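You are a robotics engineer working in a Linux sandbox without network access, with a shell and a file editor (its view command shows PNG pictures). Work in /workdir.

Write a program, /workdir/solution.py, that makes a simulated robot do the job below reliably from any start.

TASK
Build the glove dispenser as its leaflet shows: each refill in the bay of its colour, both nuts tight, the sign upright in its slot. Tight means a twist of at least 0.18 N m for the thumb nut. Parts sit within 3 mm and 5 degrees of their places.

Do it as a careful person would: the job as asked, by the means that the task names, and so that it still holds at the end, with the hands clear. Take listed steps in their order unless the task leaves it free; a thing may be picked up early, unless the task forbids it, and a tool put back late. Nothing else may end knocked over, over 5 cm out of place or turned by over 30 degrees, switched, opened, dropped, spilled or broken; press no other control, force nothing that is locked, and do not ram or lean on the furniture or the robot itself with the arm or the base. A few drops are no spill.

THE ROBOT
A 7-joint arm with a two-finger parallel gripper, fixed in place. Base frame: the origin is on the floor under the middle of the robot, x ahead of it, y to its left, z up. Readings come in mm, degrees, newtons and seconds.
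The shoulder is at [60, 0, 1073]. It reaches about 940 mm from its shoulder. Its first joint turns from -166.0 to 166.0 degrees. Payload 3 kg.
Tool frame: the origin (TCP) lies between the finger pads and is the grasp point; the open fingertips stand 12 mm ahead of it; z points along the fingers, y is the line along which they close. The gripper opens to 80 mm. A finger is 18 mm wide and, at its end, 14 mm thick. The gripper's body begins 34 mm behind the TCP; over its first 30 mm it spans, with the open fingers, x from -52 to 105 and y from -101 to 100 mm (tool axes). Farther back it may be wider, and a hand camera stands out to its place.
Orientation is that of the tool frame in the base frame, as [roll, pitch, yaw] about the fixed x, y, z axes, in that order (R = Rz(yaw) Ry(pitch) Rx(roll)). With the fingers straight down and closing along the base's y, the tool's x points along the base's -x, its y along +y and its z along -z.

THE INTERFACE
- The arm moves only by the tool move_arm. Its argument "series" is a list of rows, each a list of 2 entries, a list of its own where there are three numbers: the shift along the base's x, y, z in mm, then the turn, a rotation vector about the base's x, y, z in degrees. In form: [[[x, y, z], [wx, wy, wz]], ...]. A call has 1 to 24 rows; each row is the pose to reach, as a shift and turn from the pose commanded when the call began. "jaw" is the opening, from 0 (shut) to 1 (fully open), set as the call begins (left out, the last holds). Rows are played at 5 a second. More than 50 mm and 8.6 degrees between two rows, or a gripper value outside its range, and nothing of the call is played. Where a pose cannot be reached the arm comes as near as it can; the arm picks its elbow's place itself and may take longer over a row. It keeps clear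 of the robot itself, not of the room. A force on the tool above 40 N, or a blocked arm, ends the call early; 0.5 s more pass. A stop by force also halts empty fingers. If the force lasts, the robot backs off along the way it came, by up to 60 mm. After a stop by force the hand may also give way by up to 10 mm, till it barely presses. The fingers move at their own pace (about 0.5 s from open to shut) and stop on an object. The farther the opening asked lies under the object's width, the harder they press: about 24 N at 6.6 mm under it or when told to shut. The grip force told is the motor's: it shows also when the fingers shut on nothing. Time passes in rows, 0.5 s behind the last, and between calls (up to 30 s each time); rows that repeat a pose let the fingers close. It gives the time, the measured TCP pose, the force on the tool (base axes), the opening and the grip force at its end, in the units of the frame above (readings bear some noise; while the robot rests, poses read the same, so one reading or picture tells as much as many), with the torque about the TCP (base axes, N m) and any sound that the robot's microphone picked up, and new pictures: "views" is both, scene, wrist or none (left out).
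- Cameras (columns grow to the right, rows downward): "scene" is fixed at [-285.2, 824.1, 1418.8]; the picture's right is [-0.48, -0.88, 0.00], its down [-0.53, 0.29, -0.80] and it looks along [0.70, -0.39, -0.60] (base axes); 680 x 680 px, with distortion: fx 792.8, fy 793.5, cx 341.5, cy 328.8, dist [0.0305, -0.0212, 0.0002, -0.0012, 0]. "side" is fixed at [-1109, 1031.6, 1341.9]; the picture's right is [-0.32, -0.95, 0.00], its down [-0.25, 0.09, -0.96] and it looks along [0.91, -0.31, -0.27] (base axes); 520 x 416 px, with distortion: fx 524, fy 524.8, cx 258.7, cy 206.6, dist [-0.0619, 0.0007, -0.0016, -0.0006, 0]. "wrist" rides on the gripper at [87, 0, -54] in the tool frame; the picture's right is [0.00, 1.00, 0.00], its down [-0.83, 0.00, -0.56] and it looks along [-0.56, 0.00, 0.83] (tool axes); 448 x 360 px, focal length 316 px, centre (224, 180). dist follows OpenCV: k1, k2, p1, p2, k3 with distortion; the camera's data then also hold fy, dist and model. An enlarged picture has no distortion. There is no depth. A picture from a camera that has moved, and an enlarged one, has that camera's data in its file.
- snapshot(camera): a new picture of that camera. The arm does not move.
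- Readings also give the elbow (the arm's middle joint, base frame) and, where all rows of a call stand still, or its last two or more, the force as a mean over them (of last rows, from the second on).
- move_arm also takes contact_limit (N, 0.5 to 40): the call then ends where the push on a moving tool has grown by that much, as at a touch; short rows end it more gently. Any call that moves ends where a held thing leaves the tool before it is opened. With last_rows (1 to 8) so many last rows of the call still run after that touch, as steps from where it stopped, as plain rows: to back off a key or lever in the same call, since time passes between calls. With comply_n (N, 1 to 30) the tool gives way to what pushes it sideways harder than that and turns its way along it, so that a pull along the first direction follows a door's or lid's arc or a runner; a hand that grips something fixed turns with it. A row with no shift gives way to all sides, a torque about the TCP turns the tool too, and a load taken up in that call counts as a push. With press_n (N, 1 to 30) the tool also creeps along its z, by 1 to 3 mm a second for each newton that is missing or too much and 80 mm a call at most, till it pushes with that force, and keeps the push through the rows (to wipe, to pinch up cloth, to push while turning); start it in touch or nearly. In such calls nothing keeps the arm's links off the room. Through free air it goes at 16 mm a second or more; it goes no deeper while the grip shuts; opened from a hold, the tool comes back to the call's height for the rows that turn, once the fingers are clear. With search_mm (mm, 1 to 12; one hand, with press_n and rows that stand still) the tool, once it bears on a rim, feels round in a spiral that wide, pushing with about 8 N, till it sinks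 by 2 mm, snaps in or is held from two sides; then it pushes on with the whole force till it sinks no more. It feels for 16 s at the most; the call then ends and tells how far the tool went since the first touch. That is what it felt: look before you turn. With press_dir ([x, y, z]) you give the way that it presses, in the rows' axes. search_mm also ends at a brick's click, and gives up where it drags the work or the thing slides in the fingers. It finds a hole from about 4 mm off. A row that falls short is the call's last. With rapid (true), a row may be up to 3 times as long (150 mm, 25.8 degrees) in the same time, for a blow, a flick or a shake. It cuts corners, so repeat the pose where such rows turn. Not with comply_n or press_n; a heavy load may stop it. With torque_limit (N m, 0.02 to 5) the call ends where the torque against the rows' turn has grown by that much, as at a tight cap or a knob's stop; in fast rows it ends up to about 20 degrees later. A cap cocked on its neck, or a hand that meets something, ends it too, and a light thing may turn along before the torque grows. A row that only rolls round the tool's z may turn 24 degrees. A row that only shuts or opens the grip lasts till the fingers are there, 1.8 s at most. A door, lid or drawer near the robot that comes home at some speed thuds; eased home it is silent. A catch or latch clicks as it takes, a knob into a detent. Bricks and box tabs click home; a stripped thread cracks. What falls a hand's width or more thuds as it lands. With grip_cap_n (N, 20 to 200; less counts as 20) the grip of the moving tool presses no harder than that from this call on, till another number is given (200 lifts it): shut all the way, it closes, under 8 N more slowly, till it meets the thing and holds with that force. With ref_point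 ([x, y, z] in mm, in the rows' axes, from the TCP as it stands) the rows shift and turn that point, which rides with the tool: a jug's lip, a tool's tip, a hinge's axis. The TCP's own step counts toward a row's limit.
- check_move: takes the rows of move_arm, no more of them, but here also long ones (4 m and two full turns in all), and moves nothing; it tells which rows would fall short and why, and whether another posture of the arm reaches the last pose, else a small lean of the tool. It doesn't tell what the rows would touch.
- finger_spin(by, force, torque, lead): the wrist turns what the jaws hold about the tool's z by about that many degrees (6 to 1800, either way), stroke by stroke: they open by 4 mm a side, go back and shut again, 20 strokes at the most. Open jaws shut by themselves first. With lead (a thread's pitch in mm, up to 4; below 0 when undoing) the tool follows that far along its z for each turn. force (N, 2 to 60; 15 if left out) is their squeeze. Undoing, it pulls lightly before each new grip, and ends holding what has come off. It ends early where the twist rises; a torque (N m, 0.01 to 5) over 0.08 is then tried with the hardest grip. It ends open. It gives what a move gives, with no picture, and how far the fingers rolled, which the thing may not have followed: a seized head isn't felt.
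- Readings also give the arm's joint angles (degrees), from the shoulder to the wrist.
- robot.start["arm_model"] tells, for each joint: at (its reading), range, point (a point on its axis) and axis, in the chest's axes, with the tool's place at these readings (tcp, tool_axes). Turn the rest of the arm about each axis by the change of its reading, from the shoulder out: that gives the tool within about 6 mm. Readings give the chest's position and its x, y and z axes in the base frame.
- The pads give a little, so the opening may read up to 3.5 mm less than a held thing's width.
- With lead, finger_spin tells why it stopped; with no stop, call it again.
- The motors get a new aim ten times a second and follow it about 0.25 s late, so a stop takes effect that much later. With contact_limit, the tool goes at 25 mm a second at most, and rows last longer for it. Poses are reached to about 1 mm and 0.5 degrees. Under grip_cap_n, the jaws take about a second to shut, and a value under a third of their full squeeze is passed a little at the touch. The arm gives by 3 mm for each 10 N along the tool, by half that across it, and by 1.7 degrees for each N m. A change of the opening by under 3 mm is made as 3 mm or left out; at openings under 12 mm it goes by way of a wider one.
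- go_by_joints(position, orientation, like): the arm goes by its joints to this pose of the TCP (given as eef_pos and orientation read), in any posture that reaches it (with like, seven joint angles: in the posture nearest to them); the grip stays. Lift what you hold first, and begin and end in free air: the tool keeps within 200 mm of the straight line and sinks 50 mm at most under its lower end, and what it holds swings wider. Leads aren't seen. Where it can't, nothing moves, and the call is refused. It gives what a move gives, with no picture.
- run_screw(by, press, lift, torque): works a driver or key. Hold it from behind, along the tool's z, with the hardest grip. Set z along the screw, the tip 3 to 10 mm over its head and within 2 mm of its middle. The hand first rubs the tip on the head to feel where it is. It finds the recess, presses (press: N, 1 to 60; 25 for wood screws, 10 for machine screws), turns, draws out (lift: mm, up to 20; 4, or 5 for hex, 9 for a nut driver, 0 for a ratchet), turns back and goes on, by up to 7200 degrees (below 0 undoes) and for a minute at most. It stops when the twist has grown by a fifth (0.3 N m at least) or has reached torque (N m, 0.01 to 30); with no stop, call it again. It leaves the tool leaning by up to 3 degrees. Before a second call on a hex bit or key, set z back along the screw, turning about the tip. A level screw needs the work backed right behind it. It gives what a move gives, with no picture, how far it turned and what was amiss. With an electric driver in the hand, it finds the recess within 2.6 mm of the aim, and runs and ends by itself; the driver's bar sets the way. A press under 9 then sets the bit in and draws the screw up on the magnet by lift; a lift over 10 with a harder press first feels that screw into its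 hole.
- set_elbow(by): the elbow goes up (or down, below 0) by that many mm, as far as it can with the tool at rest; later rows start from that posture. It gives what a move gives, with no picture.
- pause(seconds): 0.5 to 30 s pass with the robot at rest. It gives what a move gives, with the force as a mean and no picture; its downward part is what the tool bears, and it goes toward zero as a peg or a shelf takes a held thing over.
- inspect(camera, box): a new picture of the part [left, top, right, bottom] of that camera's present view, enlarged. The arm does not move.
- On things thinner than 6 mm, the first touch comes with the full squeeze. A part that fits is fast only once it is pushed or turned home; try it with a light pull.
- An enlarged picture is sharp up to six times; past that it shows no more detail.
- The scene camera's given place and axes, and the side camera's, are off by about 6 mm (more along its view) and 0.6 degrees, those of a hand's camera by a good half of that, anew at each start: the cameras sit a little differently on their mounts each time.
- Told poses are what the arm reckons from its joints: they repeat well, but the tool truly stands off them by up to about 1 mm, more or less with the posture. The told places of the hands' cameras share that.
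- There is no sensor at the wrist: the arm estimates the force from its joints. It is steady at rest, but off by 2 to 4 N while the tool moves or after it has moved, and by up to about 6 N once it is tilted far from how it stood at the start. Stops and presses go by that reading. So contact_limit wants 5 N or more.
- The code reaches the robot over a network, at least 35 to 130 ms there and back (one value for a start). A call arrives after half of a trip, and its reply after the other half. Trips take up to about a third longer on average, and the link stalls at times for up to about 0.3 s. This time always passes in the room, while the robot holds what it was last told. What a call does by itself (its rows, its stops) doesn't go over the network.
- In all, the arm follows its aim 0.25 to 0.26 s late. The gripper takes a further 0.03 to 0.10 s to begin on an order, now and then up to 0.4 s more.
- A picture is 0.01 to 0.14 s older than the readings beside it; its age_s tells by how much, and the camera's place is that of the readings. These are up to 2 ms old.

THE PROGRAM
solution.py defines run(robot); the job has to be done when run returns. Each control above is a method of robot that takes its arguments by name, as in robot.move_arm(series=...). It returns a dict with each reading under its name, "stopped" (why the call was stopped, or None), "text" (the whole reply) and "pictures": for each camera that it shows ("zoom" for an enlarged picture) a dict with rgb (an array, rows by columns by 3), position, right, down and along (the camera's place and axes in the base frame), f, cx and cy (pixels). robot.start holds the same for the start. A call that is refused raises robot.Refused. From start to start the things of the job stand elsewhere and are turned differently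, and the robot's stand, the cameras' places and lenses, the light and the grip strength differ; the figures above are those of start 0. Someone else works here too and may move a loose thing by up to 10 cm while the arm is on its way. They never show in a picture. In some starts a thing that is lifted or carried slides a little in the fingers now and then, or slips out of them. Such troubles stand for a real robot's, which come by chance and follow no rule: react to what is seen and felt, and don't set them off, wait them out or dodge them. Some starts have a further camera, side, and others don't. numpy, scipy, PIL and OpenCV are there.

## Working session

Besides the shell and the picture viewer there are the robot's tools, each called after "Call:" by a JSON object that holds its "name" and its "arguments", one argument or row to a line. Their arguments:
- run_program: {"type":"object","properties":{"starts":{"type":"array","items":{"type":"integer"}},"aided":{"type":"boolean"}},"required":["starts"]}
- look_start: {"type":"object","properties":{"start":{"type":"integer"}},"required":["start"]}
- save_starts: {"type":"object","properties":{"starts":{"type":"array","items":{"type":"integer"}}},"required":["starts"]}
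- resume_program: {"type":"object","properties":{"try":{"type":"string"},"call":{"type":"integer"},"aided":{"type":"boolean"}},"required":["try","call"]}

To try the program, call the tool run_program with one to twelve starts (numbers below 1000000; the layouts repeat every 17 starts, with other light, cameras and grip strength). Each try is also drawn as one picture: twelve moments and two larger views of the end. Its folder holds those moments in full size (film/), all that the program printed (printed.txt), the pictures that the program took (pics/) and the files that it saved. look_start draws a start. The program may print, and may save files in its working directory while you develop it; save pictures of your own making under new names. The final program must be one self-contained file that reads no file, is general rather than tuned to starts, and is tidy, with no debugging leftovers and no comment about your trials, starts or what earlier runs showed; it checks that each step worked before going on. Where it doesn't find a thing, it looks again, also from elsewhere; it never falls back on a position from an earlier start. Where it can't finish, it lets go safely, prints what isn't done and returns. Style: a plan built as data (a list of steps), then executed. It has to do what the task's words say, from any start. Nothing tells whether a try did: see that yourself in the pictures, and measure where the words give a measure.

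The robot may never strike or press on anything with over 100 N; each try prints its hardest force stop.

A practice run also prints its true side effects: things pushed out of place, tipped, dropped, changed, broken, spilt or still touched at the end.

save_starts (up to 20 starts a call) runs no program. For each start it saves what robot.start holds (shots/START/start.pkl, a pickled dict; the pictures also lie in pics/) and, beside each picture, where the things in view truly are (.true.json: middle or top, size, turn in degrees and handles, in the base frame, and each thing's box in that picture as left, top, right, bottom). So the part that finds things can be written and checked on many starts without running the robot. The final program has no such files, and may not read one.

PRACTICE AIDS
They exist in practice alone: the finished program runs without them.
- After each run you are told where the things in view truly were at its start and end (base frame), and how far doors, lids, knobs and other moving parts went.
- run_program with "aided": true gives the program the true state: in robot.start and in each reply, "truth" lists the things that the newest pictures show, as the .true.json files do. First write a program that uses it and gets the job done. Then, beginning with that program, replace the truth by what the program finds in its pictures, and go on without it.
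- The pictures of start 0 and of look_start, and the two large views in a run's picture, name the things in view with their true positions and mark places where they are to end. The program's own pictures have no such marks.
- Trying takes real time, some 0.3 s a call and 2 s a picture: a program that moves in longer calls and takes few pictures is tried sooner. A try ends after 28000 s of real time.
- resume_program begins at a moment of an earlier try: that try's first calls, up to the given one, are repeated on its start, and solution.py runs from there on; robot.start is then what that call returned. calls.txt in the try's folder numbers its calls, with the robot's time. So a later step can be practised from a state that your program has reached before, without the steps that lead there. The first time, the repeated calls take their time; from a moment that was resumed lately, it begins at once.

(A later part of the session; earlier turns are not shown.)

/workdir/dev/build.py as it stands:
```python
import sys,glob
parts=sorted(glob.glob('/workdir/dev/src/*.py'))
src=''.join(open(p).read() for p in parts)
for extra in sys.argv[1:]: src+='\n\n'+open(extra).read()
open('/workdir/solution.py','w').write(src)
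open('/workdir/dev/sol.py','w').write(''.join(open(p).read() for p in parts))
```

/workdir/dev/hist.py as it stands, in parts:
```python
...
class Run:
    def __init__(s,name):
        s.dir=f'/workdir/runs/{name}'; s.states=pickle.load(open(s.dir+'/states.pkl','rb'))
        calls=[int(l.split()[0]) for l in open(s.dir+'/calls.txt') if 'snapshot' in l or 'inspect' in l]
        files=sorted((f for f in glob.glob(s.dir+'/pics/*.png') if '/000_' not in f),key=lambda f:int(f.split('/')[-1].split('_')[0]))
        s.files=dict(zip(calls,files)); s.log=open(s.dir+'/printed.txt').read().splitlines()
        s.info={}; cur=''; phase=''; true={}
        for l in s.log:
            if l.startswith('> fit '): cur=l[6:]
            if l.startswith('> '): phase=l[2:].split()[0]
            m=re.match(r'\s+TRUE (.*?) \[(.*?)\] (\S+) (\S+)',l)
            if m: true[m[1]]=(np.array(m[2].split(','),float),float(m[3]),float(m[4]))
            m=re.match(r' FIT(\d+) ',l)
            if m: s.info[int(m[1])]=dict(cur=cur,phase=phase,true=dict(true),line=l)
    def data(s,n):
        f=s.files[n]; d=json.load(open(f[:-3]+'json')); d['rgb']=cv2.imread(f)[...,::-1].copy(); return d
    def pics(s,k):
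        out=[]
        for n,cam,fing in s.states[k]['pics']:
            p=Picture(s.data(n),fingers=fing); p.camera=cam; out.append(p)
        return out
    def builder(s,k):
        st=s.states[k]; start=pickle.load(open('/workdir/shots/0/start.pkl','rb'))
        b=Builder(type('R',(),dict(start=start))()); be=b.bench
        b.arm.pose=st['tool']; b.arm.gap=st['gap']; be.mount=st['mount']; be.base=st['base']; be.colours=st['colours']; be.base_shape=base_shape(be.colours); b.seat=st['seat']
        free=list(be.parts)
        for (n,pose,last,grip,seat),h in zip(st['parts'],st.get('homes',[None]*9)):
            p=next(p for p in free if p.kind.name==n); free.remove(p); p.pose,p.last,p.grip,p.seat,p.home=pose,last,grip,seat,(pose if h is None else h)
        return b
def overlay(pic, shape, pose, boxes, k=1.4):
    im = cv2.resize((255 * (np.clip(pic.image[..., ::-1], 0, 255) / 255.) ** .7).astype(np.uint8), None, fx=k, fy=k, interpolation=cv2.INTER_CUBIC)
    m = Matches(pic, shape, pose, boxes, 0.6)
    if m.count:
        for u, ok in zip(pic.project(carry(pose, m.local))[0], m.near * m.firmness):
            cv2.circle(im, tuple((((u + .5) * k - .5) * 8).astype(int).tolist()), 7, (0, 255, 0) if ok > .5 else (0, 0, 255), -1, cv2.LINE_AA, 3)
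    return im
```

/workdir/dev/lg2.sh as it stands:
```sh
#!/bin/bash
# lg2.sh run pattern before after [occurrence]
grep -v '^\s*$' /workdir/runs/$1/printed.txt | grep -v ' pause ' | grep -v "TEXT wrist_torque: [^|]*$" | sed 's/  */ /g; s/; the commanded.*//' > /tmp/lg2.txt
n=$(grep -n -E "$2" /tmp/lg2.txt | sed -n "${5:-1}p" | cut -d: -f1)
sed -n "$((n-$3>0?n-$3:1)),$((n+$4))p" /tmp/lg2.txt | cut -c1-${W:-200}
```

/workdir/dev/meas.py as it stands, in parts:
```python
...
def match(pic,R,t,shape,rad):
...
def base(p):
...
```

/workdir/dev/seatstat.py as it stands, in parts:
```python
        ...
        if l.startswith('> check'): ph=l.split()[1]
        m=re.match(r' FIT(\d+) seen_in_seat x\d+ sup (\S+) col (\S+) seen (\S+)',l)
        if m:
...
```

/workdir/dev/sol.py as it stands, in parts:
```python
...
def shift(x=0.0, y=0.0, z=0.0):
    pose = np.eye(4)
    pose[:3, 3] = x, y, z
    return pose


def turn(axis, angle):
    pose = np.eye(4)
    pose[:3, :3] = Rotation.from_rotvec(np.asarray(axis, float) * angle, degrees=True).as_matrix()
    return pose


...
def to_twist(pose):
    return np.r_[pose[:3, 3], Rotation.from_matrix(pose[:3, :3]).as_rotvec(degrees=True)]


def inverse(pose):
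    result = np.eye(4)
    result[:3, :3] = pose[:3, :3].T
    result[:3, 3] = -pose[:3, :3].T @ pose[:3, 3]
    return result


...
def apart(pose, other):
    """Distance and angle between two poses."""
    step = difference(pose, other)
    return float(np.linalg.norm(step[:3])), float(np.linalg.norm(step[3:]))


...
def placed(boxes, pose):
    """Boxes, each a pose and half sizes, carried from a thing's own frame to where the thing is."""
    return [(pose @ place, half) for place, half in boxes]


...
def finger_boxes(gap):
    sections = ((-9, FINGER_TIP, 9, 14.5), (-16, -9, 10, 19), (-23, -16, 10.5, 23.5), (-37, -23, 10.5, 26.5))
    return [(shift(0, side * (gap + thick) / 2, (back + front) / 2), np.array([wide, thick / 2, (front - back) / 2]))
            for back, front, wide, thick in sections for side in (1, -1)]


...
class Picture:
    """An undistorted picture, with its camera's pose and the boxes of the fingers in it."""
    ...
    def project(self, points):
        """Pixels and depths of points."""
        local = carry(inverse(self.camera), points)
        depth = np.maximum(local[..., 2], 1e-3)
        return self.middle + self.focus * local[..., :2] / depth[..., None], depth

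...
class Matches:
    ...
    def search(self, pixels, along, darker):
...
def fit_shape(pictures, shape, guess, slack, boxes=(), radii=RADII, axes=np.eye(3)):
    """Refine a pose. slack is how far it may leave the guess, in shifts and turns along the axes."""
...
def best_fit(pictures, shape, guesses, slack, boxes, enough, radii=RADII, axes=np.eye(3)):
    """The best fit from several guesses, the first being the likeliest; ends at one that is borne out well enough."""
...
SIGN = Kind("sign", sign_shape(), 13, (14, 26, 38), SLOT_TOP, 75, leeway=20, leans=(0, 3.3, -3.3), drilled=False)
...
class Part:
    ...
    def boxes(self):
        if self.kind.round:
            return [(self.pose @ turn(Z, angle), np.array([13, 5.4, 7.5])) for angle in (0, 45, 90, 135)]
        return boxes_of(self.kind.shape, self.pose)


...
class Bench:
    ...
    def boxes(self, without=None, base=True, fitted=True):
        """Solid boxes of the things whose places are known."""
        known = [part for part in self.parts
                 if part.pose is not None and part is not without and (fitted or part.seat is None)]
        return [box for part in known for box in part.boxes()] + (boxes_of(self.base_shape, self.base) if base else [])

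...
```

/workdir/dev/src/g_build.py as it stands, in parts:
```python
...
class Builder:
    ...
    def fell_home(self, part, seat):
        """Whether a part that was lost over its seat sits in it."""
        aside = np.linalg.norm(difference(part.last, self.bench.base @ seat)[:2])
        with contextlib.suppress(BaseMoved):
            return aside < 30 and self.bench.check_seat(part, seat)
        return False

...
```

```bash
cd /workdir && W=160 dev/lg2.sh 031_start70 '^> survey' 0 16; cat > dev/sg3.py <<'E'
from hist import *
def true_sign(r):
    for l in r.log:
        m=re.match(r'\s+TRUE gloves sign \[(.*?)\] (\S+) (\S+)',l)
        if m: return shift(*np.array(m[1].split(','),float))@turn(Z,float(m[2])+90)
def survey_pics(r):
    i=next(i for i,l in enumerate(r.log) if l.startswith('> survey')); j=next(i for i,l in enumerate(r.log) if l.startswith(' PARTS'))
    ns=[int(m[1]) for l in r.log[i:j] if (m:=re.match(r'\s+#(\d+)',l))]
    return [n for n in sorted(r.files) if ns[0]<=n<=ns[-1]+1]
def picture(r,be,n):
    p=Picture(r.data(n),be.mount); p.fingers=placed(finger_boxes(80),p.told@inverse(be.lens)); return p
if __name__=='__main__':
  ims=[]
  for name in sys.argv[1:]:
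    r=Run(name); k=min(k for k,s in r.states.items() if s['who']=='see_loose'); b=r.builder(k); be=b.bench; T=true_sign(r)
    got=be.sign.pose
    for n in survey_pics(r):
        p=picture(r,be,n)
        f=fit_shape([p],SIGN.shape,got,(10,10,2,.5,.5,10),[],(0.6,)); g=fit_shape([p],SIGN.shape,T,(10,10,2,.5,.5,10),[])
        print(name,n,'got',round(f.support,2),round(f.seen,2),to_twist(inverse(T)@f.pose)[:3],'true',round(g.support,2),round(g.seen,2),to_twist(inverse(T)@g.pose)[:3])
        if f.seen>.6 and f.support>.7 and len(ims)<2*len(sys.argv[1:]):
            c=(p.project(T[:3,3])[0]*3).astype(int)
            for pose in (f.pose,g.pose):
                im=cv2.copyMakeBorder(overlay(p,SIGN.shape,pose,[],3),300,300,300,300,cv2.BORDER_CONSTANT); ims.append(im[c[1]:c[1]+600,c[0]+150:c[0]+450])
            break
  cv2.imwrite('/workdir/v/a.png',np.hstack(ims))
E
cd dev; python sg3.py 031_start70 031_start60 031_start53
```

```text
> survey
 #22 t34 move_a 19 [[-326.3, 84.3, 111.3], [0.6, 1.0, -132.3]] {'jaw': 1.0} -> [127.0, 552.1, 1059.3] F[0.5, -2.1, 2.0] g80.0/0.2 q[40, 15, 48, 104, -10, 80, 8]
 #25 t43 move_a 16 [[459.9, -375.1, 0.4], [0.1, 0.0, -64.6]] {'jaw': 1.0} -> [585.6, 177.8, 1059.5] F[-0.3, -0.8, 1.5] g80.0/0.1 q[4, 11, 15, 105, -2, 79, 2] 
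> confirm thumb nut
 TRUE pen [957.0, 228.0, 725.0] -39.0 0
 #29 t50 move_a 8 [[44.9, -8.8, -27.4], [1.3, -1.5, 47.9]] {'jaw': 1.0} -> [631.6, 167.3, 1032.3] F[-0.1, -1.0, 1.1] g80.0/0.1 q[3, 16, 18, 103, -14, 71, -41] 
 CONFIRM [660.49 240.02 732.06]
> confirm thumb nut
 #32 t52 move_a 3 [[-40.1, -45.2, 0.4], [0.0, -0.1, -3.0]] {'jaw': 1.0} -> [591.6, 122.9, 1032.4] F[-1.5, -1.0, 0.5] g80.0/0.1 q[0, 7, 16, 115, -12, 67, -42] 
 CONFIRM [625.32 191.61 732.11]
 #36 t57 move_a 10 [[-180.6, 308.4, 27.0], [-1.5, 1.1, -12.7]] {'jaw': 1.0} -> [410.5, 431.5, 1060.1] F[0.4, -1.4, 0.7] g80.0/0.1 q[21, 12, 32, 105, -6, 79, 4] 
 #40 t63 move_a 11 [[-269.0, 249.8, -0.4], [-0.1, 0.3, 32.4]] {'jaw': 1.0} -> [141.7, 680.9, 1059.2] F[1.8, -1.4, 0.6] g80.0/0.0 q[59, 44, 41, 62, -24, 97, 12] 
 PARTS [('sign', [744.6, 347.5, 790.9]), ('blue refill', [300.5, 781.1, 758.7]), ('green refill', [347.0, 733.3, 758.2]), ('orange refill', [392.8, 686.0, 758.7
> fit left cheek
> survey
 PARTS [('sign', [744.6, 347.5, 790.9]), ('blue refill', [300.5, 781.1, 758.7]), ('green refill', [347.0, 733.3, 758.2]), ('orange refill', [392.8, 686.0, 758.7
 GRASP cheek cost 0.25 gap 36.0 grip [-0. 0. 25.5] pitch 0 posture [132.86 33.04] [ 204.19 -163.05]
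031_start70 24 got 0.0 0.0 [  0.02 -12.96  -0.11] true 0.0 0.0 [0. 0. 0.]
031_start70 28 got 0.79 0.91 [  0.01 -13.07  -0.3 ] true 0.96 0.96 [ 0.05 -2.74 -0.37]
031_start60 25 got 0.0 0.0 [ -0.57 -11.17  -0.02] true 0.0 0.0 [0. 0. 0.]
031_start60 28 got 0.55 1.0 [-0.79 -9.87  0.07] true 0.9 1.0 [-0.83 -1.06 -1.12]
031_start60 31 got 0.59 0.84 [ -0.67 -10.72  -0.37] true 0.95 0.87 [-0.89 -0.61 -0.04]
031_start60 34 got 0.0 0.0 [ -0.57 -11.17  -0.02] true 0.0 0.0 [0. 0. 0.]
031_start60 37 got 0.0 0.0 [ -0.57 -11.17  -0.02] true 0.0 0.0 [0. 0. 0.]
031_start60 41 got 0.77 0.7 [ -0.57 -11.19  -0.06] true 0.92 0.7 [-0.36 -0.17 -0.34]
031_start53 26 got 0.0 0.0 [ -1.71 -12.13  -0.7 ] true 0.0 0.0 [0. 0. 0.]
031_start53 29 got 0.71 0.91 [ -1.78 -12.8   -1.12] true 0.96 0.94 [-1.58 -1.17 -0.52]
```

View /workdir/v/a.png

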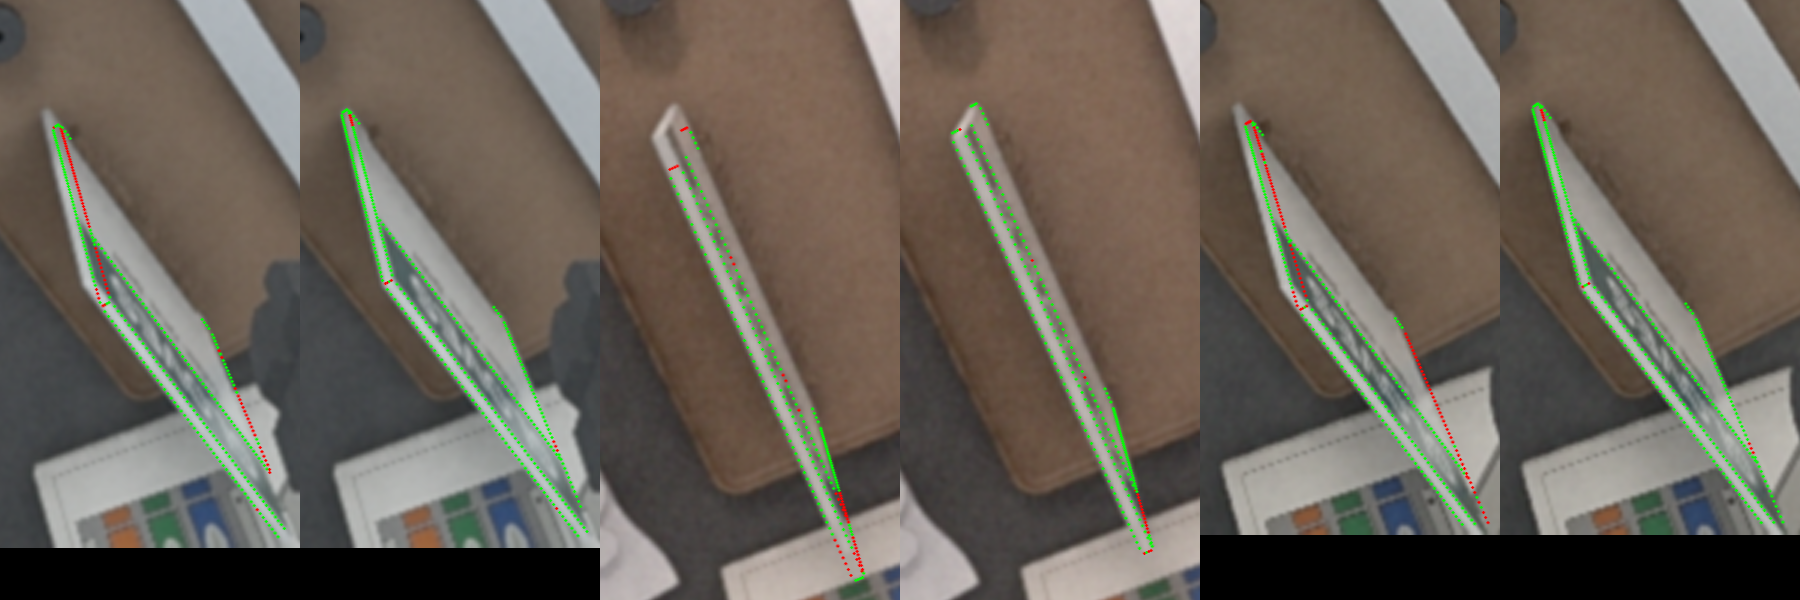

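```bash
cd /workdir && cp -r dev/src dev/src_031 && cat > dev/seat2.py <<'E'
from hist import *
import time
def caught(kind):
    if kind.round: return []
    tilt=np.degrees(min(kind.entry,16)/(2*kind.shape.half[1]))
    ways=[shift(0,end*along,min(kind.entry,16)/2)@turn(X,end*tilt) for along in ((0,) if kind.drilled else (3,10,18)) for end in (1,-1)]
    ways+=[shift(z=h) for h in (6,12)]
    return ways
def judge(be,part,seat,picture,rivals=True):
    kind,foot=part.kind,be.base@seat@shift(*part.kind.foot)
    ways=[turn(Y,lean) for lean in kind.leans]+(caught(kind) if rivals else [])
    fit=best_fit([picture],kind.shape,[foot@w@shift(*-kind.foot) for w in ways],(1.5,1.5,1.5,1,1,0.01 if kind.round else 1) if not rivals or kind.round else (3,3,2,1.5,1.5,1.5),be.boxes(without=part),0.9)
    d,a=apart(fit.pose@shift(*kind.foot),foot)
    return fit,d,a
def cases(pat):
    for dd in sorted(glob.glob('/workdir/runs/'+pat)):
        r=Run(dd.split('/')[-1])
        for i,l in enumerate(r.log):
            m=re.match(r' FIT(\d+) seen_in_seat',l)
            if not m: continue
            k=int(m[1]); nm=' '.join(r.log[i+1].split('[')[0].split()[1:]).replace(' None','')
            yield r,k,nm,'None' not in r.log[i+1]
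def setup(r,k,nm):
    b=r.builder(k); be=b.bench; st=r.states[k]; seat=inverse(be.base)@st['guess']
    parts=[p for p in be.parts if p.kind.name==nm]
    near_=[p for p in parts if p.seat is not None and apart(p.seat,seat)[0]<10] or [p for p in parts if p.pose is None] or parts
    return be,near_[0],seat,r.pics(k)[0]
if __name__=='__main__':
  rng=np.random.default_rng(0)
  for r,k,nm,ok in cases(sys.argv[1]):
    if nm=='thumb nut': continue
    be,part,seat,pic=setup(r,k,nm); kind=part.kind
    t=time.time(); f,d,a=judge(be,part,seat,pic); t=time.time()-t
    line=f"{r.dir[-11:]} {k} {r.info[k]['phase']} {nm} was {ok} | {f.support:.2f} d{d:.1f} a{a:.1f} {t:.1f}s"
    if ok and r.info[k]['phase']=='check_seat':
        end=rng.choice([1,-1]); h=rng.uniform(.8,1)*min(kind.entry,16)
        w=shift(0,end*(0 if kind.drilled else rng.uniform(2,22)),h/2)@turn(X,end*np.degrees(h/2/kind.shape.half[1]))
        if rng.random()<.3: w=shift(rng.uniform(-2,2),rng.uniform(-2,2),rng.uniform(5,12))
        s2=seat@shift(*kind.foot)@inverse(w)@shift(*-kind.foot)
        for riv in (False,True):
            f,d,a=judge(be,part,s2,pic,riv); line+=f" | NEG{int(riv)} {f.support:.2f} d{d:.1f} a{a:.1f} e{apart(f.pose,be.base@seat)[0]:.1f}"+(' FP' if f.support>.6 and d<3.5 and a<4.3 else '')
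    print(line,flush=True)
E
cd dev; python build.py >/dev/null; (python seat2.py '031_start*' > /tmp/s1.txt &  python seat2.py '028_start*' > /tmp/s2.txt; wait); cat /tmp/s1.txt /tmp/s2.txt > /tmp/s.txt; wc -l /tmp/s.txt; echo FP; grep FP /tmp/s.txt; echo; python - <<'E'
import re
for l in open('/tmp/s.txt'):
    m=re.search(r'\| (\S+) d(\S+) a(\S+)',l)
    if float(m[1])<0.8 or float(m[2])>2.5 or float(m[3])>3: print(l.split('| NEG')[0].strip())
E
```

```text
342 /tmp/s.txt
FP
031_start47 60 check_seat keeper bar was True | 0.87 d0.4 a0.4 0.2s | NEG0 0.90 d0.8 a0.5 e6.5 FP | NEG1 0.90 d1.1 a0.6 e6.4 FP
031_start47 97 check_seat sign was True | 1.00 d0.9 a0.1 0.1s | NEG0 0.77 d0.2 a0.3 e10.6 FP | NEG1 1.00 d19.1 a9.5 e7.9
031_start47 99 check_seat sign was True | 0.97 d1.2 a0.3 0.1s | NEG0 0.80 d1.7 a0.9 e7.2 FP | NEG1 0.93 d13.7 a6.8 e4.1
031_start48 10 check_seat cheek was True | 0.98 d0.8 a0.4 0.1s | NEG0 0.87 d1.6 a0.9 e6.2 FP | NEG1 0.98 d6.9 a6.5 e0.7
031_start48 40 check_seat green refill was True | 0.93 d0.6 a0.3 0.1s | NEG0 0.78 d1.9 a0.3 e7.8 FP | NEG1 0.95 d5.3 a2.9 e5.5
031_start48 50 check_seat orange refill was True | 0.99 d1.0 a0.2 0.1s | NEG0 0.67 d2.3 a0.2 e3.6 FP | NEG1 0.99 d5.3 a5.2 e1.1
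031_start48 99 check_seat sign was True | 0.98 d1.2 a0.3 0.1s | NEG0 0.88 d0.9 a1.7 e12.3 FP | NEG1 0.96 d10.1 a1.1 e1.9
031_start49 30 check_seat blue refill was True | 0.94 d0.9 a0.4 0.1s | NEG0 0.79 d2.9 a0.5 e6.6 FP | NEG1 0.94 d12.5 a5.3 e0.7
031_start50 10 check_seat cheek was True | 0.98 d1.6 a0.4 0.1s | NEG0 0.76 d1.6 a0.7 e6.4 FP | NEG1 0.98 d8.4 a6.8 e1.6
031_start50 20 check_seat cheek was True | 0.99 d0.7 a0.2 0.1s | NEG0 0.61 d1.4 a0.8 e11.3 FP | NEG1 0.99 d8.6 a1.9 e3.9
031_start50 61 check_seat keeper bar was True | 0.96 d1.2 a0.7 0.1s | NEG0 0.77 d0.6 a0.3 e6.9 FP | NEG1 0.97 d8.8 a4.4 e1.8
031_start50 100 check_seat sign was True | 0.95 d0.5 a0.1 0.1s | NEG0 0.71 d0.2 a0.4 e12.9 FP | NEG1 0.95 d18.3 a5.0 e0.5
031_start50 102 check_seat sign was True | 0.97 d0.9 a0.5 0.1s | NEG0 0.77 d1.7 a1.4 e8.3 FP | NEG1 0.98 d8.3 a5.8 e0.6
031_start51 50 check_seat orange refill was True | 0.97 d0.6 a0.3 0.1s | NEG0 0.76 d0.9 a0.2 e5.9 FP | NEG1 0.97 d5.7 a3.3 e3.0
031_start52 31 check_seat blue refill was True | 0.98 d1.2 a0.5 0.1s | NEG0 0.77 d0.4 a0.9 e5.5 FP | NEG1 0.97 d2.7 a3.6 e4.4 FP
031_start52 41 check_seat green refill was True | 0.95 d1.1 a0.5 0.1s | NEG0 0.64 d1.8 a0.4 e3.6 FP | NEG1 0.94 d5.0 a4.5 e1.1
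031_start52 51 check_seat orange refill was True | 1.00 d0.8 a0.5 0.1s | NEG0 0.61 d2.1 a0.5 e3.2 FP | NEG1 1.00 d4.9 a4.4 e0.8
031_start52 61 check_seat keeper bar was True | 0.82 d0.4 a0.2 0.2s | NEG0 0.83 d1.6 a0.5 e5.6 FP | NEG1 0.87 d8.3 a3.9 e1.8
031_start52 100 check_seat sign was True | 0.89 d9.9 a5.7 0.3s | NEG0 0.75 d0.4 a0.5 e7.8 FP | NEG1 0.89 d9.0 a6.0 e1.3
031_start52 104 check_seat sign was True | 0.79 d8.5 a6.5 0.3s | NEG0 0.75 d0.2 a0.7 e8.5 FP | NEG1 0.88 d21.7 a5.6 e18.9
031_start53 61 check_seat keeper bar was True | 0.90 d0.8 a0.1 0.1s | NEG0 0.85 d0.6 a0.2 e6.6 FP | NEG1 0.90 d7.3 a3.2 e0.8
031_start53 101 check_seat sign was True | 0.99 d0.4 a0.2 0.1s | NEG0 0.79 d1.6 a0.6 e7.0 FP | NEG1 0.99 d8.9 a5.1 e1.4
031_start53 103 check_seat sign was True | 0.98 d0.9 a0.3 0.1s | NEG0 0.81 d2.1 a1.3 e6.2 FP | NEG1 0.98 d6.9 a4.9 e1.1
031_start54 20 check_seat cheek was True | 0.94 d0.8 a0.5 0.1s | NEG0 0.64 d1.4 a0.7 e8.3 FP | NEG1 0.94 d8.0 a7.9 e0.8
031_start54 50 check_seat orange refill was True | 0.98 d1.0 a0.5 0.1s | NEG0 0.99 d1.6 a2.1 e4.3 FP | NEG1 0.98 d2.6 a3.5 e2.8 FP
031_start54 60 check_seat keeper bar was True | 0.93 d0.7 a0.4 0.1s | NEG0 0.88 d1.5 a0.4 e5.4 FP | NEG1 0.94 d7.8 a4.1 e1.5
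031_start54 99 check_seat sign was True | 1.00 d0.8 a0.3 0.1s | NEG0 0.79 d0.4 a0.6 e16.2 FP | NEG1 1.00 d23.0 a7.5 e4.6
031_start54 101 check_seat sign was True | 0.98 d0.7 a0.2 0.1s | NEG0 0.88 d1.3 a0.6 e8.9 FP | NEG1 0.98 d9.4 a0.2 e0.7
031_start55 19 check_seat cheek was True | 0.99 d0.6 a0.4 0.1s | NEG0 0.75 d0.9 a0.6 e7.4 FP | NEG1 0.98 d6.3 a6.4 e0.6
031_start55 69 check_seat keeper bar was True | 0.90 d0.7 a0.2 0.2s | NEG0 0.79 d0.5 a0.3 e6.1 FP | NEG1 0.90 d7.0 a2.8 e0.8
031_start55 106 check_seat sign was True | 0.92 d0.2 a0.4 0.1s | NEG0 0.77 d1.2 a0.4 e17.7 FP | NEG1 0.89 d10.6 a6.8 e14.8
031_start56 10 check_seat cheek was True | 0.96 d0.9 a0.5 0.1s | NEG0 0.61 d0.6 a0.3 e8.7 FP | NEG1 0.89 d8.0 a7.1 e1.4
031_start56 30 check_seat blue refill was True | 1.00 d1.0 a0.1 0.1s | NEG0 0.71 d1.9 a1.8 e6.0 FP | NEG1 1.00 d9.8 a4.6 e1.0
031_start56 40 check_seat green refill was True | 1.00 d1.1 a0.5 0.1s | NEG0 0.72 d1.3 a1.5 e4.1 FP | NEG1 1.00 d6.1 a4.5 e0.9
031_start56 61 check_seat keeper bar was True | 0.87 d0.5 a0.4 0.1s | NEG0 0.70 d0.4 a0.3 e7.4 FP | NEG1 0.87 d8.2 a4.2 e0.6
031_start56 105 check_seat sign was True | 1.00 d0.2 a0.3 0.1s | NEG0 0.92 d2.3 a0.6 e8.0 FP | NEG1 1.00 d4.9 a2.2 e5.8
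031_start56 107 check_seat sign was True | 0.98 d0.4 a0.4 0.1s | NEG0 0.88 d1.6 a1.3 e8.6 FP | NEG1 0.98 d14.3 a6.1 e0.6
031_start60 20 check_seat cheek was True | 0.97 d1.3 a0.2 0.1s | NEG0 0.65 d1.5 a1.3 e7.0 FP | NEG1 0.97 d7.1 a1.4 e2.5
031_start60 60 check_seat keeper bar was True | 0.97 d0.8 a0.5 0.1s | NEG0 0.92 d1.0 a0.3 e6.0 FP | NEG1 0.93 d1.6 a0.5 e5.3 FP
031_start60 98 check_seat sign was True | 0.95 d1.6 a0.8 0.1s | NEG0 0.84 d0.2 a0.3 e6.3 FP | NEG1 0.99 d11.7 a5.6 e1.8
031_start60 100 check_seat sign was True | 0.98 d0.8 a0.2 0.1s | NEG0 0.69 d0.5 a1.7 e9.9 FP | NEG1 0.97 d17.2 a6.9 e1.6
031_start70 10 check_seat cheek was True | 0.99 d1.2 a0.3 0.1s | NEG0 0.84 d1.7 a0.7 e5.6 FP | NEG1 0.99 d7.1 a6.0 e1.1
031_start70 20 check_seat cheek was True | 0.99 d0.8 a0.2 0.1s | NEG0 0.77 d1.8 a0.9 e5.7 FP | NEG1 0.99 d6.7 a0.4 e1.0
031_start70 40 check_seat green refill was True | 0.96 d0.5 a0.3 0.1s | NEG0 0.68 d2.1 a1.8 e4.9 FP | NEG1 0.96 d8.4 a4.7 e0.7
028_start35 10 check_seat cheek was True | 0.97 d0.5 a0.4 0.1s | NEG0 0.70 d2.1 a1.3 e11.2 FP | NEG1 0.98 d9.1 a1.2 e3.3
028_start35 66 check_seat keeper bar was True | 0.96 d0.5 a0.5 0.1s | NEG0 0.88 d0.7 a0.2 e6.6 FP | NEG1 0.98 d1.2 a0.4 e6.5 FP
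028_start35 102 check_seat sign was True | 0.97 d0.6 a0.1 0.1s | NEG0 0.72 d0.1 a0.3 e11.1 FP | NEG1 0.97 d18.0 a6.2 e1.0
028_start36 10 check_seat cheek was True | 0.99 d0.6 a0.3 0.1s | NEG0 0.79 d2.3 a1.9 e5.5 FP | NEG1 0.99 d7.4 a6.6 e0.6
028_start37 10 check_seat cheek was True | 0.98 d0.7 a0.2 0.1s | NEG0 0.83 d1.6 a1.3 e6.6 FP | NEG1 0.98 d7.4 a7.1 e0.8
028_start37 32 check_seat blue refill was True | 1.00 d1.0 a0.4 0.1s | NEG0 0.68 d1.8 a0.8 e5.8 FP | NEG1 0.97 d7.5 a4.9 e0.8
028_start37 64 check_seat keeper bar was True | 0.89 d1.3 a0.1 0.2s | NEG0 0.77 d1.3 a0.1 e5.8 FP | NEG1 0.90 d8.3 a3.6 e1.9
028_start37 100 check_seat sign was True | 1.00 d0.2 a0.2 0.1s | NEG0 0.89 d2.3 a0.2 e6.6 FP | NEG1 1.00 d7.6 a5.1 e0.8
028_start37 102 check_seat sign was True | 0.97 d0.4 a0.1 0.1s | NEG0 0.80 d2.3 a1.6 e6.0 FP | NEG1 0.97 d8.0 a5.2 e0.5
028_start38 34 check_seat blue refill was True | 0.93 d0.8 a0.3 0.1s | NEG0 0.78 d3.1 a0.6 e7.5 FP | NEG1 0.93 d12.6 a5.2 e0.7
028_start38 54 check_seat orange refill was True | 0.95 d0.9 a0.4 0.1s | NEG0 0.81 d2.6 a1.3 e7.0 FP | NEG1 0.95 d13.1 a5.6 e0.8
028_start38 64 check_seat keeper bar was True | 0.92 d0.5 a0.5 0.1s | NEG0 0.80 d0.9 a0.2 e7.1 FP | NEG1 0.95 d8.2 a4.3 e0.7
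028_start38 100 check_seat sign was True | 1.00 d12.2 a3.9 0.2s | NEG0 0.72 d0.3 a0.3 e12.0 FP | NEG1 0.88 d13.7 a6.7 e5.4
028_start38 102 check_seat sign was True | 0.92 d0.5 a0.2 0.1s | NEG0 0.72 d1.1 a1.5 e15.8 FP | NEG1 0.92 d20.3 a4.9 e0.3
028_start39 63 check_seat keeper bar was True | 0.93 d0.5 a0.2 0.1s | NEG0 0.87 d0.7 a0.3 e5.9 FP | NEG1 0.96 d1.5 a0.8 e5.1 FP
028_start39 100 check_seat sign was True | 1.00 d0.2 a0.2 0.1s | NEG0 1.00 d0.7 a1.0 e10.1 FP | NEG1 1.00 d0.8 a0.9 e10.2 FP
028_start39 102 check_seat sign was True | 0.94 d0.5 a0.5 0.1s | NEG0 0.87 d2.6 a0.4 e10.8 FP | NEG1 0.95 d11.8 a0.4 e0.1
028_start40 50 check_seat orange refill was True | 0.95 d0.4 a0.3 0.3s | NEG0 0.83 d0.4 a1.6 e6.2 FP | NEG1 0.94 d3.6 a3.6 e3.0
028_start40 98 check_seat sign was True | 1.00 d0.7 a0.1 0.1s | NEG0 0.89 d0.1 a0.1 e7.1 FP | NEG1 1.00 d9.3 a5.9 e1.4
028_start40 100 check_seat sign was True | 0.97 d1.4 a0.3 0.1s | NEG0 0.71 d1.7 a1.3 e10.0 FP | NEG1 0.97 d16.5 a5.2 e1.3
028_start41 10 check_seat cheek was True | 0.98 d0.5 a0.3 0.1s | NEG0 0.75 d0.5 a1.0 e8.1 FP | NEG1 0.98 d7.4 a0.7 e1.1
028_start41 40 check_seat green refill was True | 0.98 d1.1 a0.5 0.1s | NEG0 0.81 d1.4 a0.3 e6.7 FP | NEG1 0.91 d3.6 a1.4 e5.7
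028_start41 60 check_seat keeper bar was True | 0.89 d0.5 a0.2 0.2s | NEG0 0.80 d0.5 a0.2 e7.1 FP | NEG1 0.89 d7.5 a4.0 e0.4
028_start41 96 check_seat sign was True | 0.98 d0.7 a0.3 0.1s | NEG0 0.89 d0.2 a0.3 e10.0 FP | NEG1 1.00 d13.1 a6.1 e4.4
028_start42 10 check_seat cheek was True | 0.99 d0.8 a0.1 0.1s | NEG0 0.99 d3.3 a1.3 e2.9 FP | NEG1 0.99 d3.3 a1.4 e3.1 FP
028_start42 40 check_seat green refill was True | 0.95 d0.7 a0.2 0.1s | NEG0 0.80 d0.6 a0.6 e5.0 FP | NEG1 0.94 d4.4 a3.1 e2.7
028_start42 60 check_seat keeper bar was True | 0.80 d0.8 a0.2 0.2s | NEG0 0.77 d0.5 a0.4 e6.3 FP | NEG1 0.79 d0.9 a0.7 e6.3 FP
028_start42 96 check_seat sign was True | 0.96 d0.6 a0.6 0.1s | NEG0 0.89 d0.5 a0.8 e8.3 FP | NEG1 1.00 d14.3 a6.9 e1.5
028_start43 30 check_seat blue refill was True | 0.94 d1.0 a0.4 0.1s | NEG0 0.74 d1.4 a0.3 e5.9 FP | NEG1 0.94 d7.0 a3.6 e2.7
028_start43 50 check_seat orange refill was True | 0.98 d1.1 a0.4 0.1s | NEG0 0.76 d1.3 a0.5 e5.0 FP | NEG1 0.92 d5.0 a3.8 e2.5
028_start43 61 check_seat keeper bar was True | 0.84 d1.1 a0.2 0.2s | NEG0 0.85 d2.0 a0.5 e5.9 FP | NEG1 0.85 d2.1 a0.5 e5.8 FP
028_start43 102 check_seat sign was True | 1.00 d8.4 a6.1 0.1s | NEG0 0.78 d0.4 a1.1 e14.7 FP | NEG1 0.92 d11.6 a6.7 e10.3
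028_start43 104 check_seat sign was True | 0.97 d0.7 a0.1 0.1s | NEG0 0.87 d1.7 a1.8 e9.2 FP | NEG1 0.94 d14.8 a5.3 e1.0
028_start44 23 check_seat cheek was True | 0.85 d1.2 a0.4 0.2s | NEG0 0.60 d1.5 a1.2 e8.4 FP | NEG1 0.80 d7.4 a7.0 e0.9
028_start44 43 check_seat green refill was True | 0.98 d0.6 a0.6 0.1s | NEG0 0.74 d0.8 a1.8 e4.8 FP | NEG1 0.98 d5.7 a4.7 e0.6
028_start44 53 check_seat orange refill was True | 0.92 d0.9 a0.4 0.1s | NEG0 0.71 d1.3 a0.3 e6.7 FP | NEG1 0.92 d10.1 a5.6 e0.9
028_start44 63 check_seat keeper bar was True | 0.95 d0.3 a0.4 0.1s | NEG0 0.82 d0.5 a0.3 e6.4 FP | NEG1 0.92 d1.2 a0.7 e5.6 FP
028_start44 99 check_seat sign was True | 0.95 d0.8 a0.3 0.1s | NEG0 0.83 d3.0 a1.0 e5.0 FP | NEG1 0.96 d7.7 a5.0 e0.8
028_start45 53 check_seat orange refill was True | 0.98 d0.9 a0.5 0.1s | NEG0 0.80 d0.8 a0.6 e6.8 FP | NEG1 0.95 d4.6 a3.4 e4.8
028_start45 63 check_seat keeper bar was True | 0.94 d0.9 a0.6 0.1s | NEG0 0.60 d1.6 a0.5 e7.0 FP | NEG1 0.94 d7.5 a0.5 e1.2
028_start45 99 check_seat sign was True | 0.90 d5.6 a1.8 0.2s | NEG0 0.72 d0.5 a0.7 e10.8 FP | NEG1 0.83 d8.7 a1.4 e3.7
028_start45 101 check_seat sign was True | 0.96 d0.3 a0.3 0.1s | NEG0 0.80 d2.3 a0.9 e10.1 FP | NEG1 0.93 d11.8 a4.2 e5.6
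028_start46 12 check_seat cheek was True | 0.87 d0.7 a0.4 0.2s | NEG0 0.63 d1.5 a0.7 e9.6 FP | NEG1 0.87 d7.5 a7.3 e0.8
028_start46 63 check_seat keeper bar was True | 0.91 d0.4 a0.2 0.1s | NEG0 0.83 d0.3 a0.1 e6.4 FP | NEG1 0.93 d7.6 a3.3 e0.9
028_start46 100 check_seat sign was True | 0.98 d0.1 a0.2 0.1s | NEG0 0.74 d0.3 a0.6 e14.2 FP | NEG1 0.98 d21.9 a6.6 e3.1

031_start51 27 check_seat blue refill was True | 0.84 d10.1 a5.7 0.3s
031_start51 70 check_seat keeper bar was False | 0.91 d12.0 a0.7 0.2s
031_start51 72 check_seat keeper bar was False | 0.71 d7.3 a3.4 0.2s
031_start51 74 check_seat keeper bar was False | 0.66 d8.0 a3.7 0.3s
031_start51 76 check_seat keeper bar was False | 0.63 d8.3 a3.7 0.2s
031_start51 78 check_seat keeper bar was False | 0.68 d7.1 a3.6 0.2s
031_start51 80 check_seat keeper bar was False | 0.68 d8.1 a3.6 0.2s
031_start51 100 check_seat keeper bar was False | 0.66 d7.4 a3.1 0.2s
031_start51 102 check_seat keeper bar was False | 0.70 d7.3 a3.6 0.2s
031_start51 104 check_seat keeper bar was False | 0.68 d8.5 a3.9 0.2s
031_start51 124 check_seat keeper bar was False | 0.66 d7.6 a3.1 0.2s
031_start51 126 check_seat keeper bar was False | 0.70 d7.7 a3.7 0.2s
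031_start51 128 check_seat keeper bar was False | 0.70 d8.4 a3.6 0.2s
031_start51 148 check_seat keeper bar was False | 0.67 d7.6 a3.2 0.2s
031_start51 150 check_seat keeper bar was False | 0.70 d7.4 a3.7 0.2s
031_start51 152 check_seat keeper bar was False | 0.64 d8.0 a3.4 0.2s
031_start51 172 check_seat keeper bar was False | 0.66 d8.0 a3.2 0.2s
031_start51 174 check_seat keeper bar was False | 0.69 d7.6 a3.6 0.2s
031_start51 176 check_seat keeper bar was False | 0.63 d8.5 a3.6 0.2s
031_start51 196 check_seat keeper bar was False | 0.67 d7.1 a3.9 0.2s
031_start51 198 check_seat keeper bar was False | 0.71 d7.4 a3.7 0.2s
031_start51 200 check_seat keeper bar was False | 0.65 d8.7 a3.7 0.2s
031_start52 100 check_seat sign was True | 0.89 d9.9 a5.7 0.3s
031_start52 102 check_seat sign was False | 0.74 d21.4 a6.1 0.3s
031_start52 104 check_seat sign was True | 0.79 d8.5 a6.5 0.3s
031_start52 106 check_all sign was False | 0.81 d26.1 a7.5 0.3s
031_start52 111 check_all cheek was True | 0.66 d0.6 a0.7 0.2s
031_start52 116 check_all sign was False | 0.66 d20.8 a7.3 0.3s
031_start52 118 check_all sign was True | 0.81 d8.8 a7.0 0.3s
031_start56 115 check_all keeper bar was True | 0.72 d0.1 a0.2 0.2s
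031_start60 102 check_all sign was True | 0.75 d0.4 a0.2 0.5s
031_start60 105 check_all orange refill was True | 1.00 d3.3 a1.0 0.1s
031_start60 106 check_all cheek was True | 0.94 d3.4 a2.1 0.2s
028_start38 100 check_seat sign was True | 1.00 d12.2 a3.9 0.2s
028_start39 110 check_all keeper bar was True | 0.69 d0.7 a0.7 0.2s
028_start41 106 check_all keeper bar was True | 0.76 d0.6 a0.6 0.3s
028_start43 102 check_seat sign was True | 1.00 d8.4 a6.1 0.1s
028_start43 106 check_all sign was True | 0.78 d0.7 a0.4 0.3s
028_start43 107 check_all blue refill was True | 0.77 d1.0 a0.6 0.2s
028_start43 108 check_all green refill was True | 0.87 d7.3 a0.7 0.2s
028_start43 112 check_all keeper bar was True | 0.91 d5.6 a0.3 0.1s
028_start44 101 check_seat sign was True | 0.76 d0.5 a0.3 0.5s
028_start45 99 check_seat sign was True | 0.90 d5.6 a1.8 0.2s
028_start46 102 check_seat sign was True | 0.71 d1.3 a0.7 0.5s
028_start46 110 check_all keeper bar was True | 0.77 d0.1 a0.3 0.2s
```

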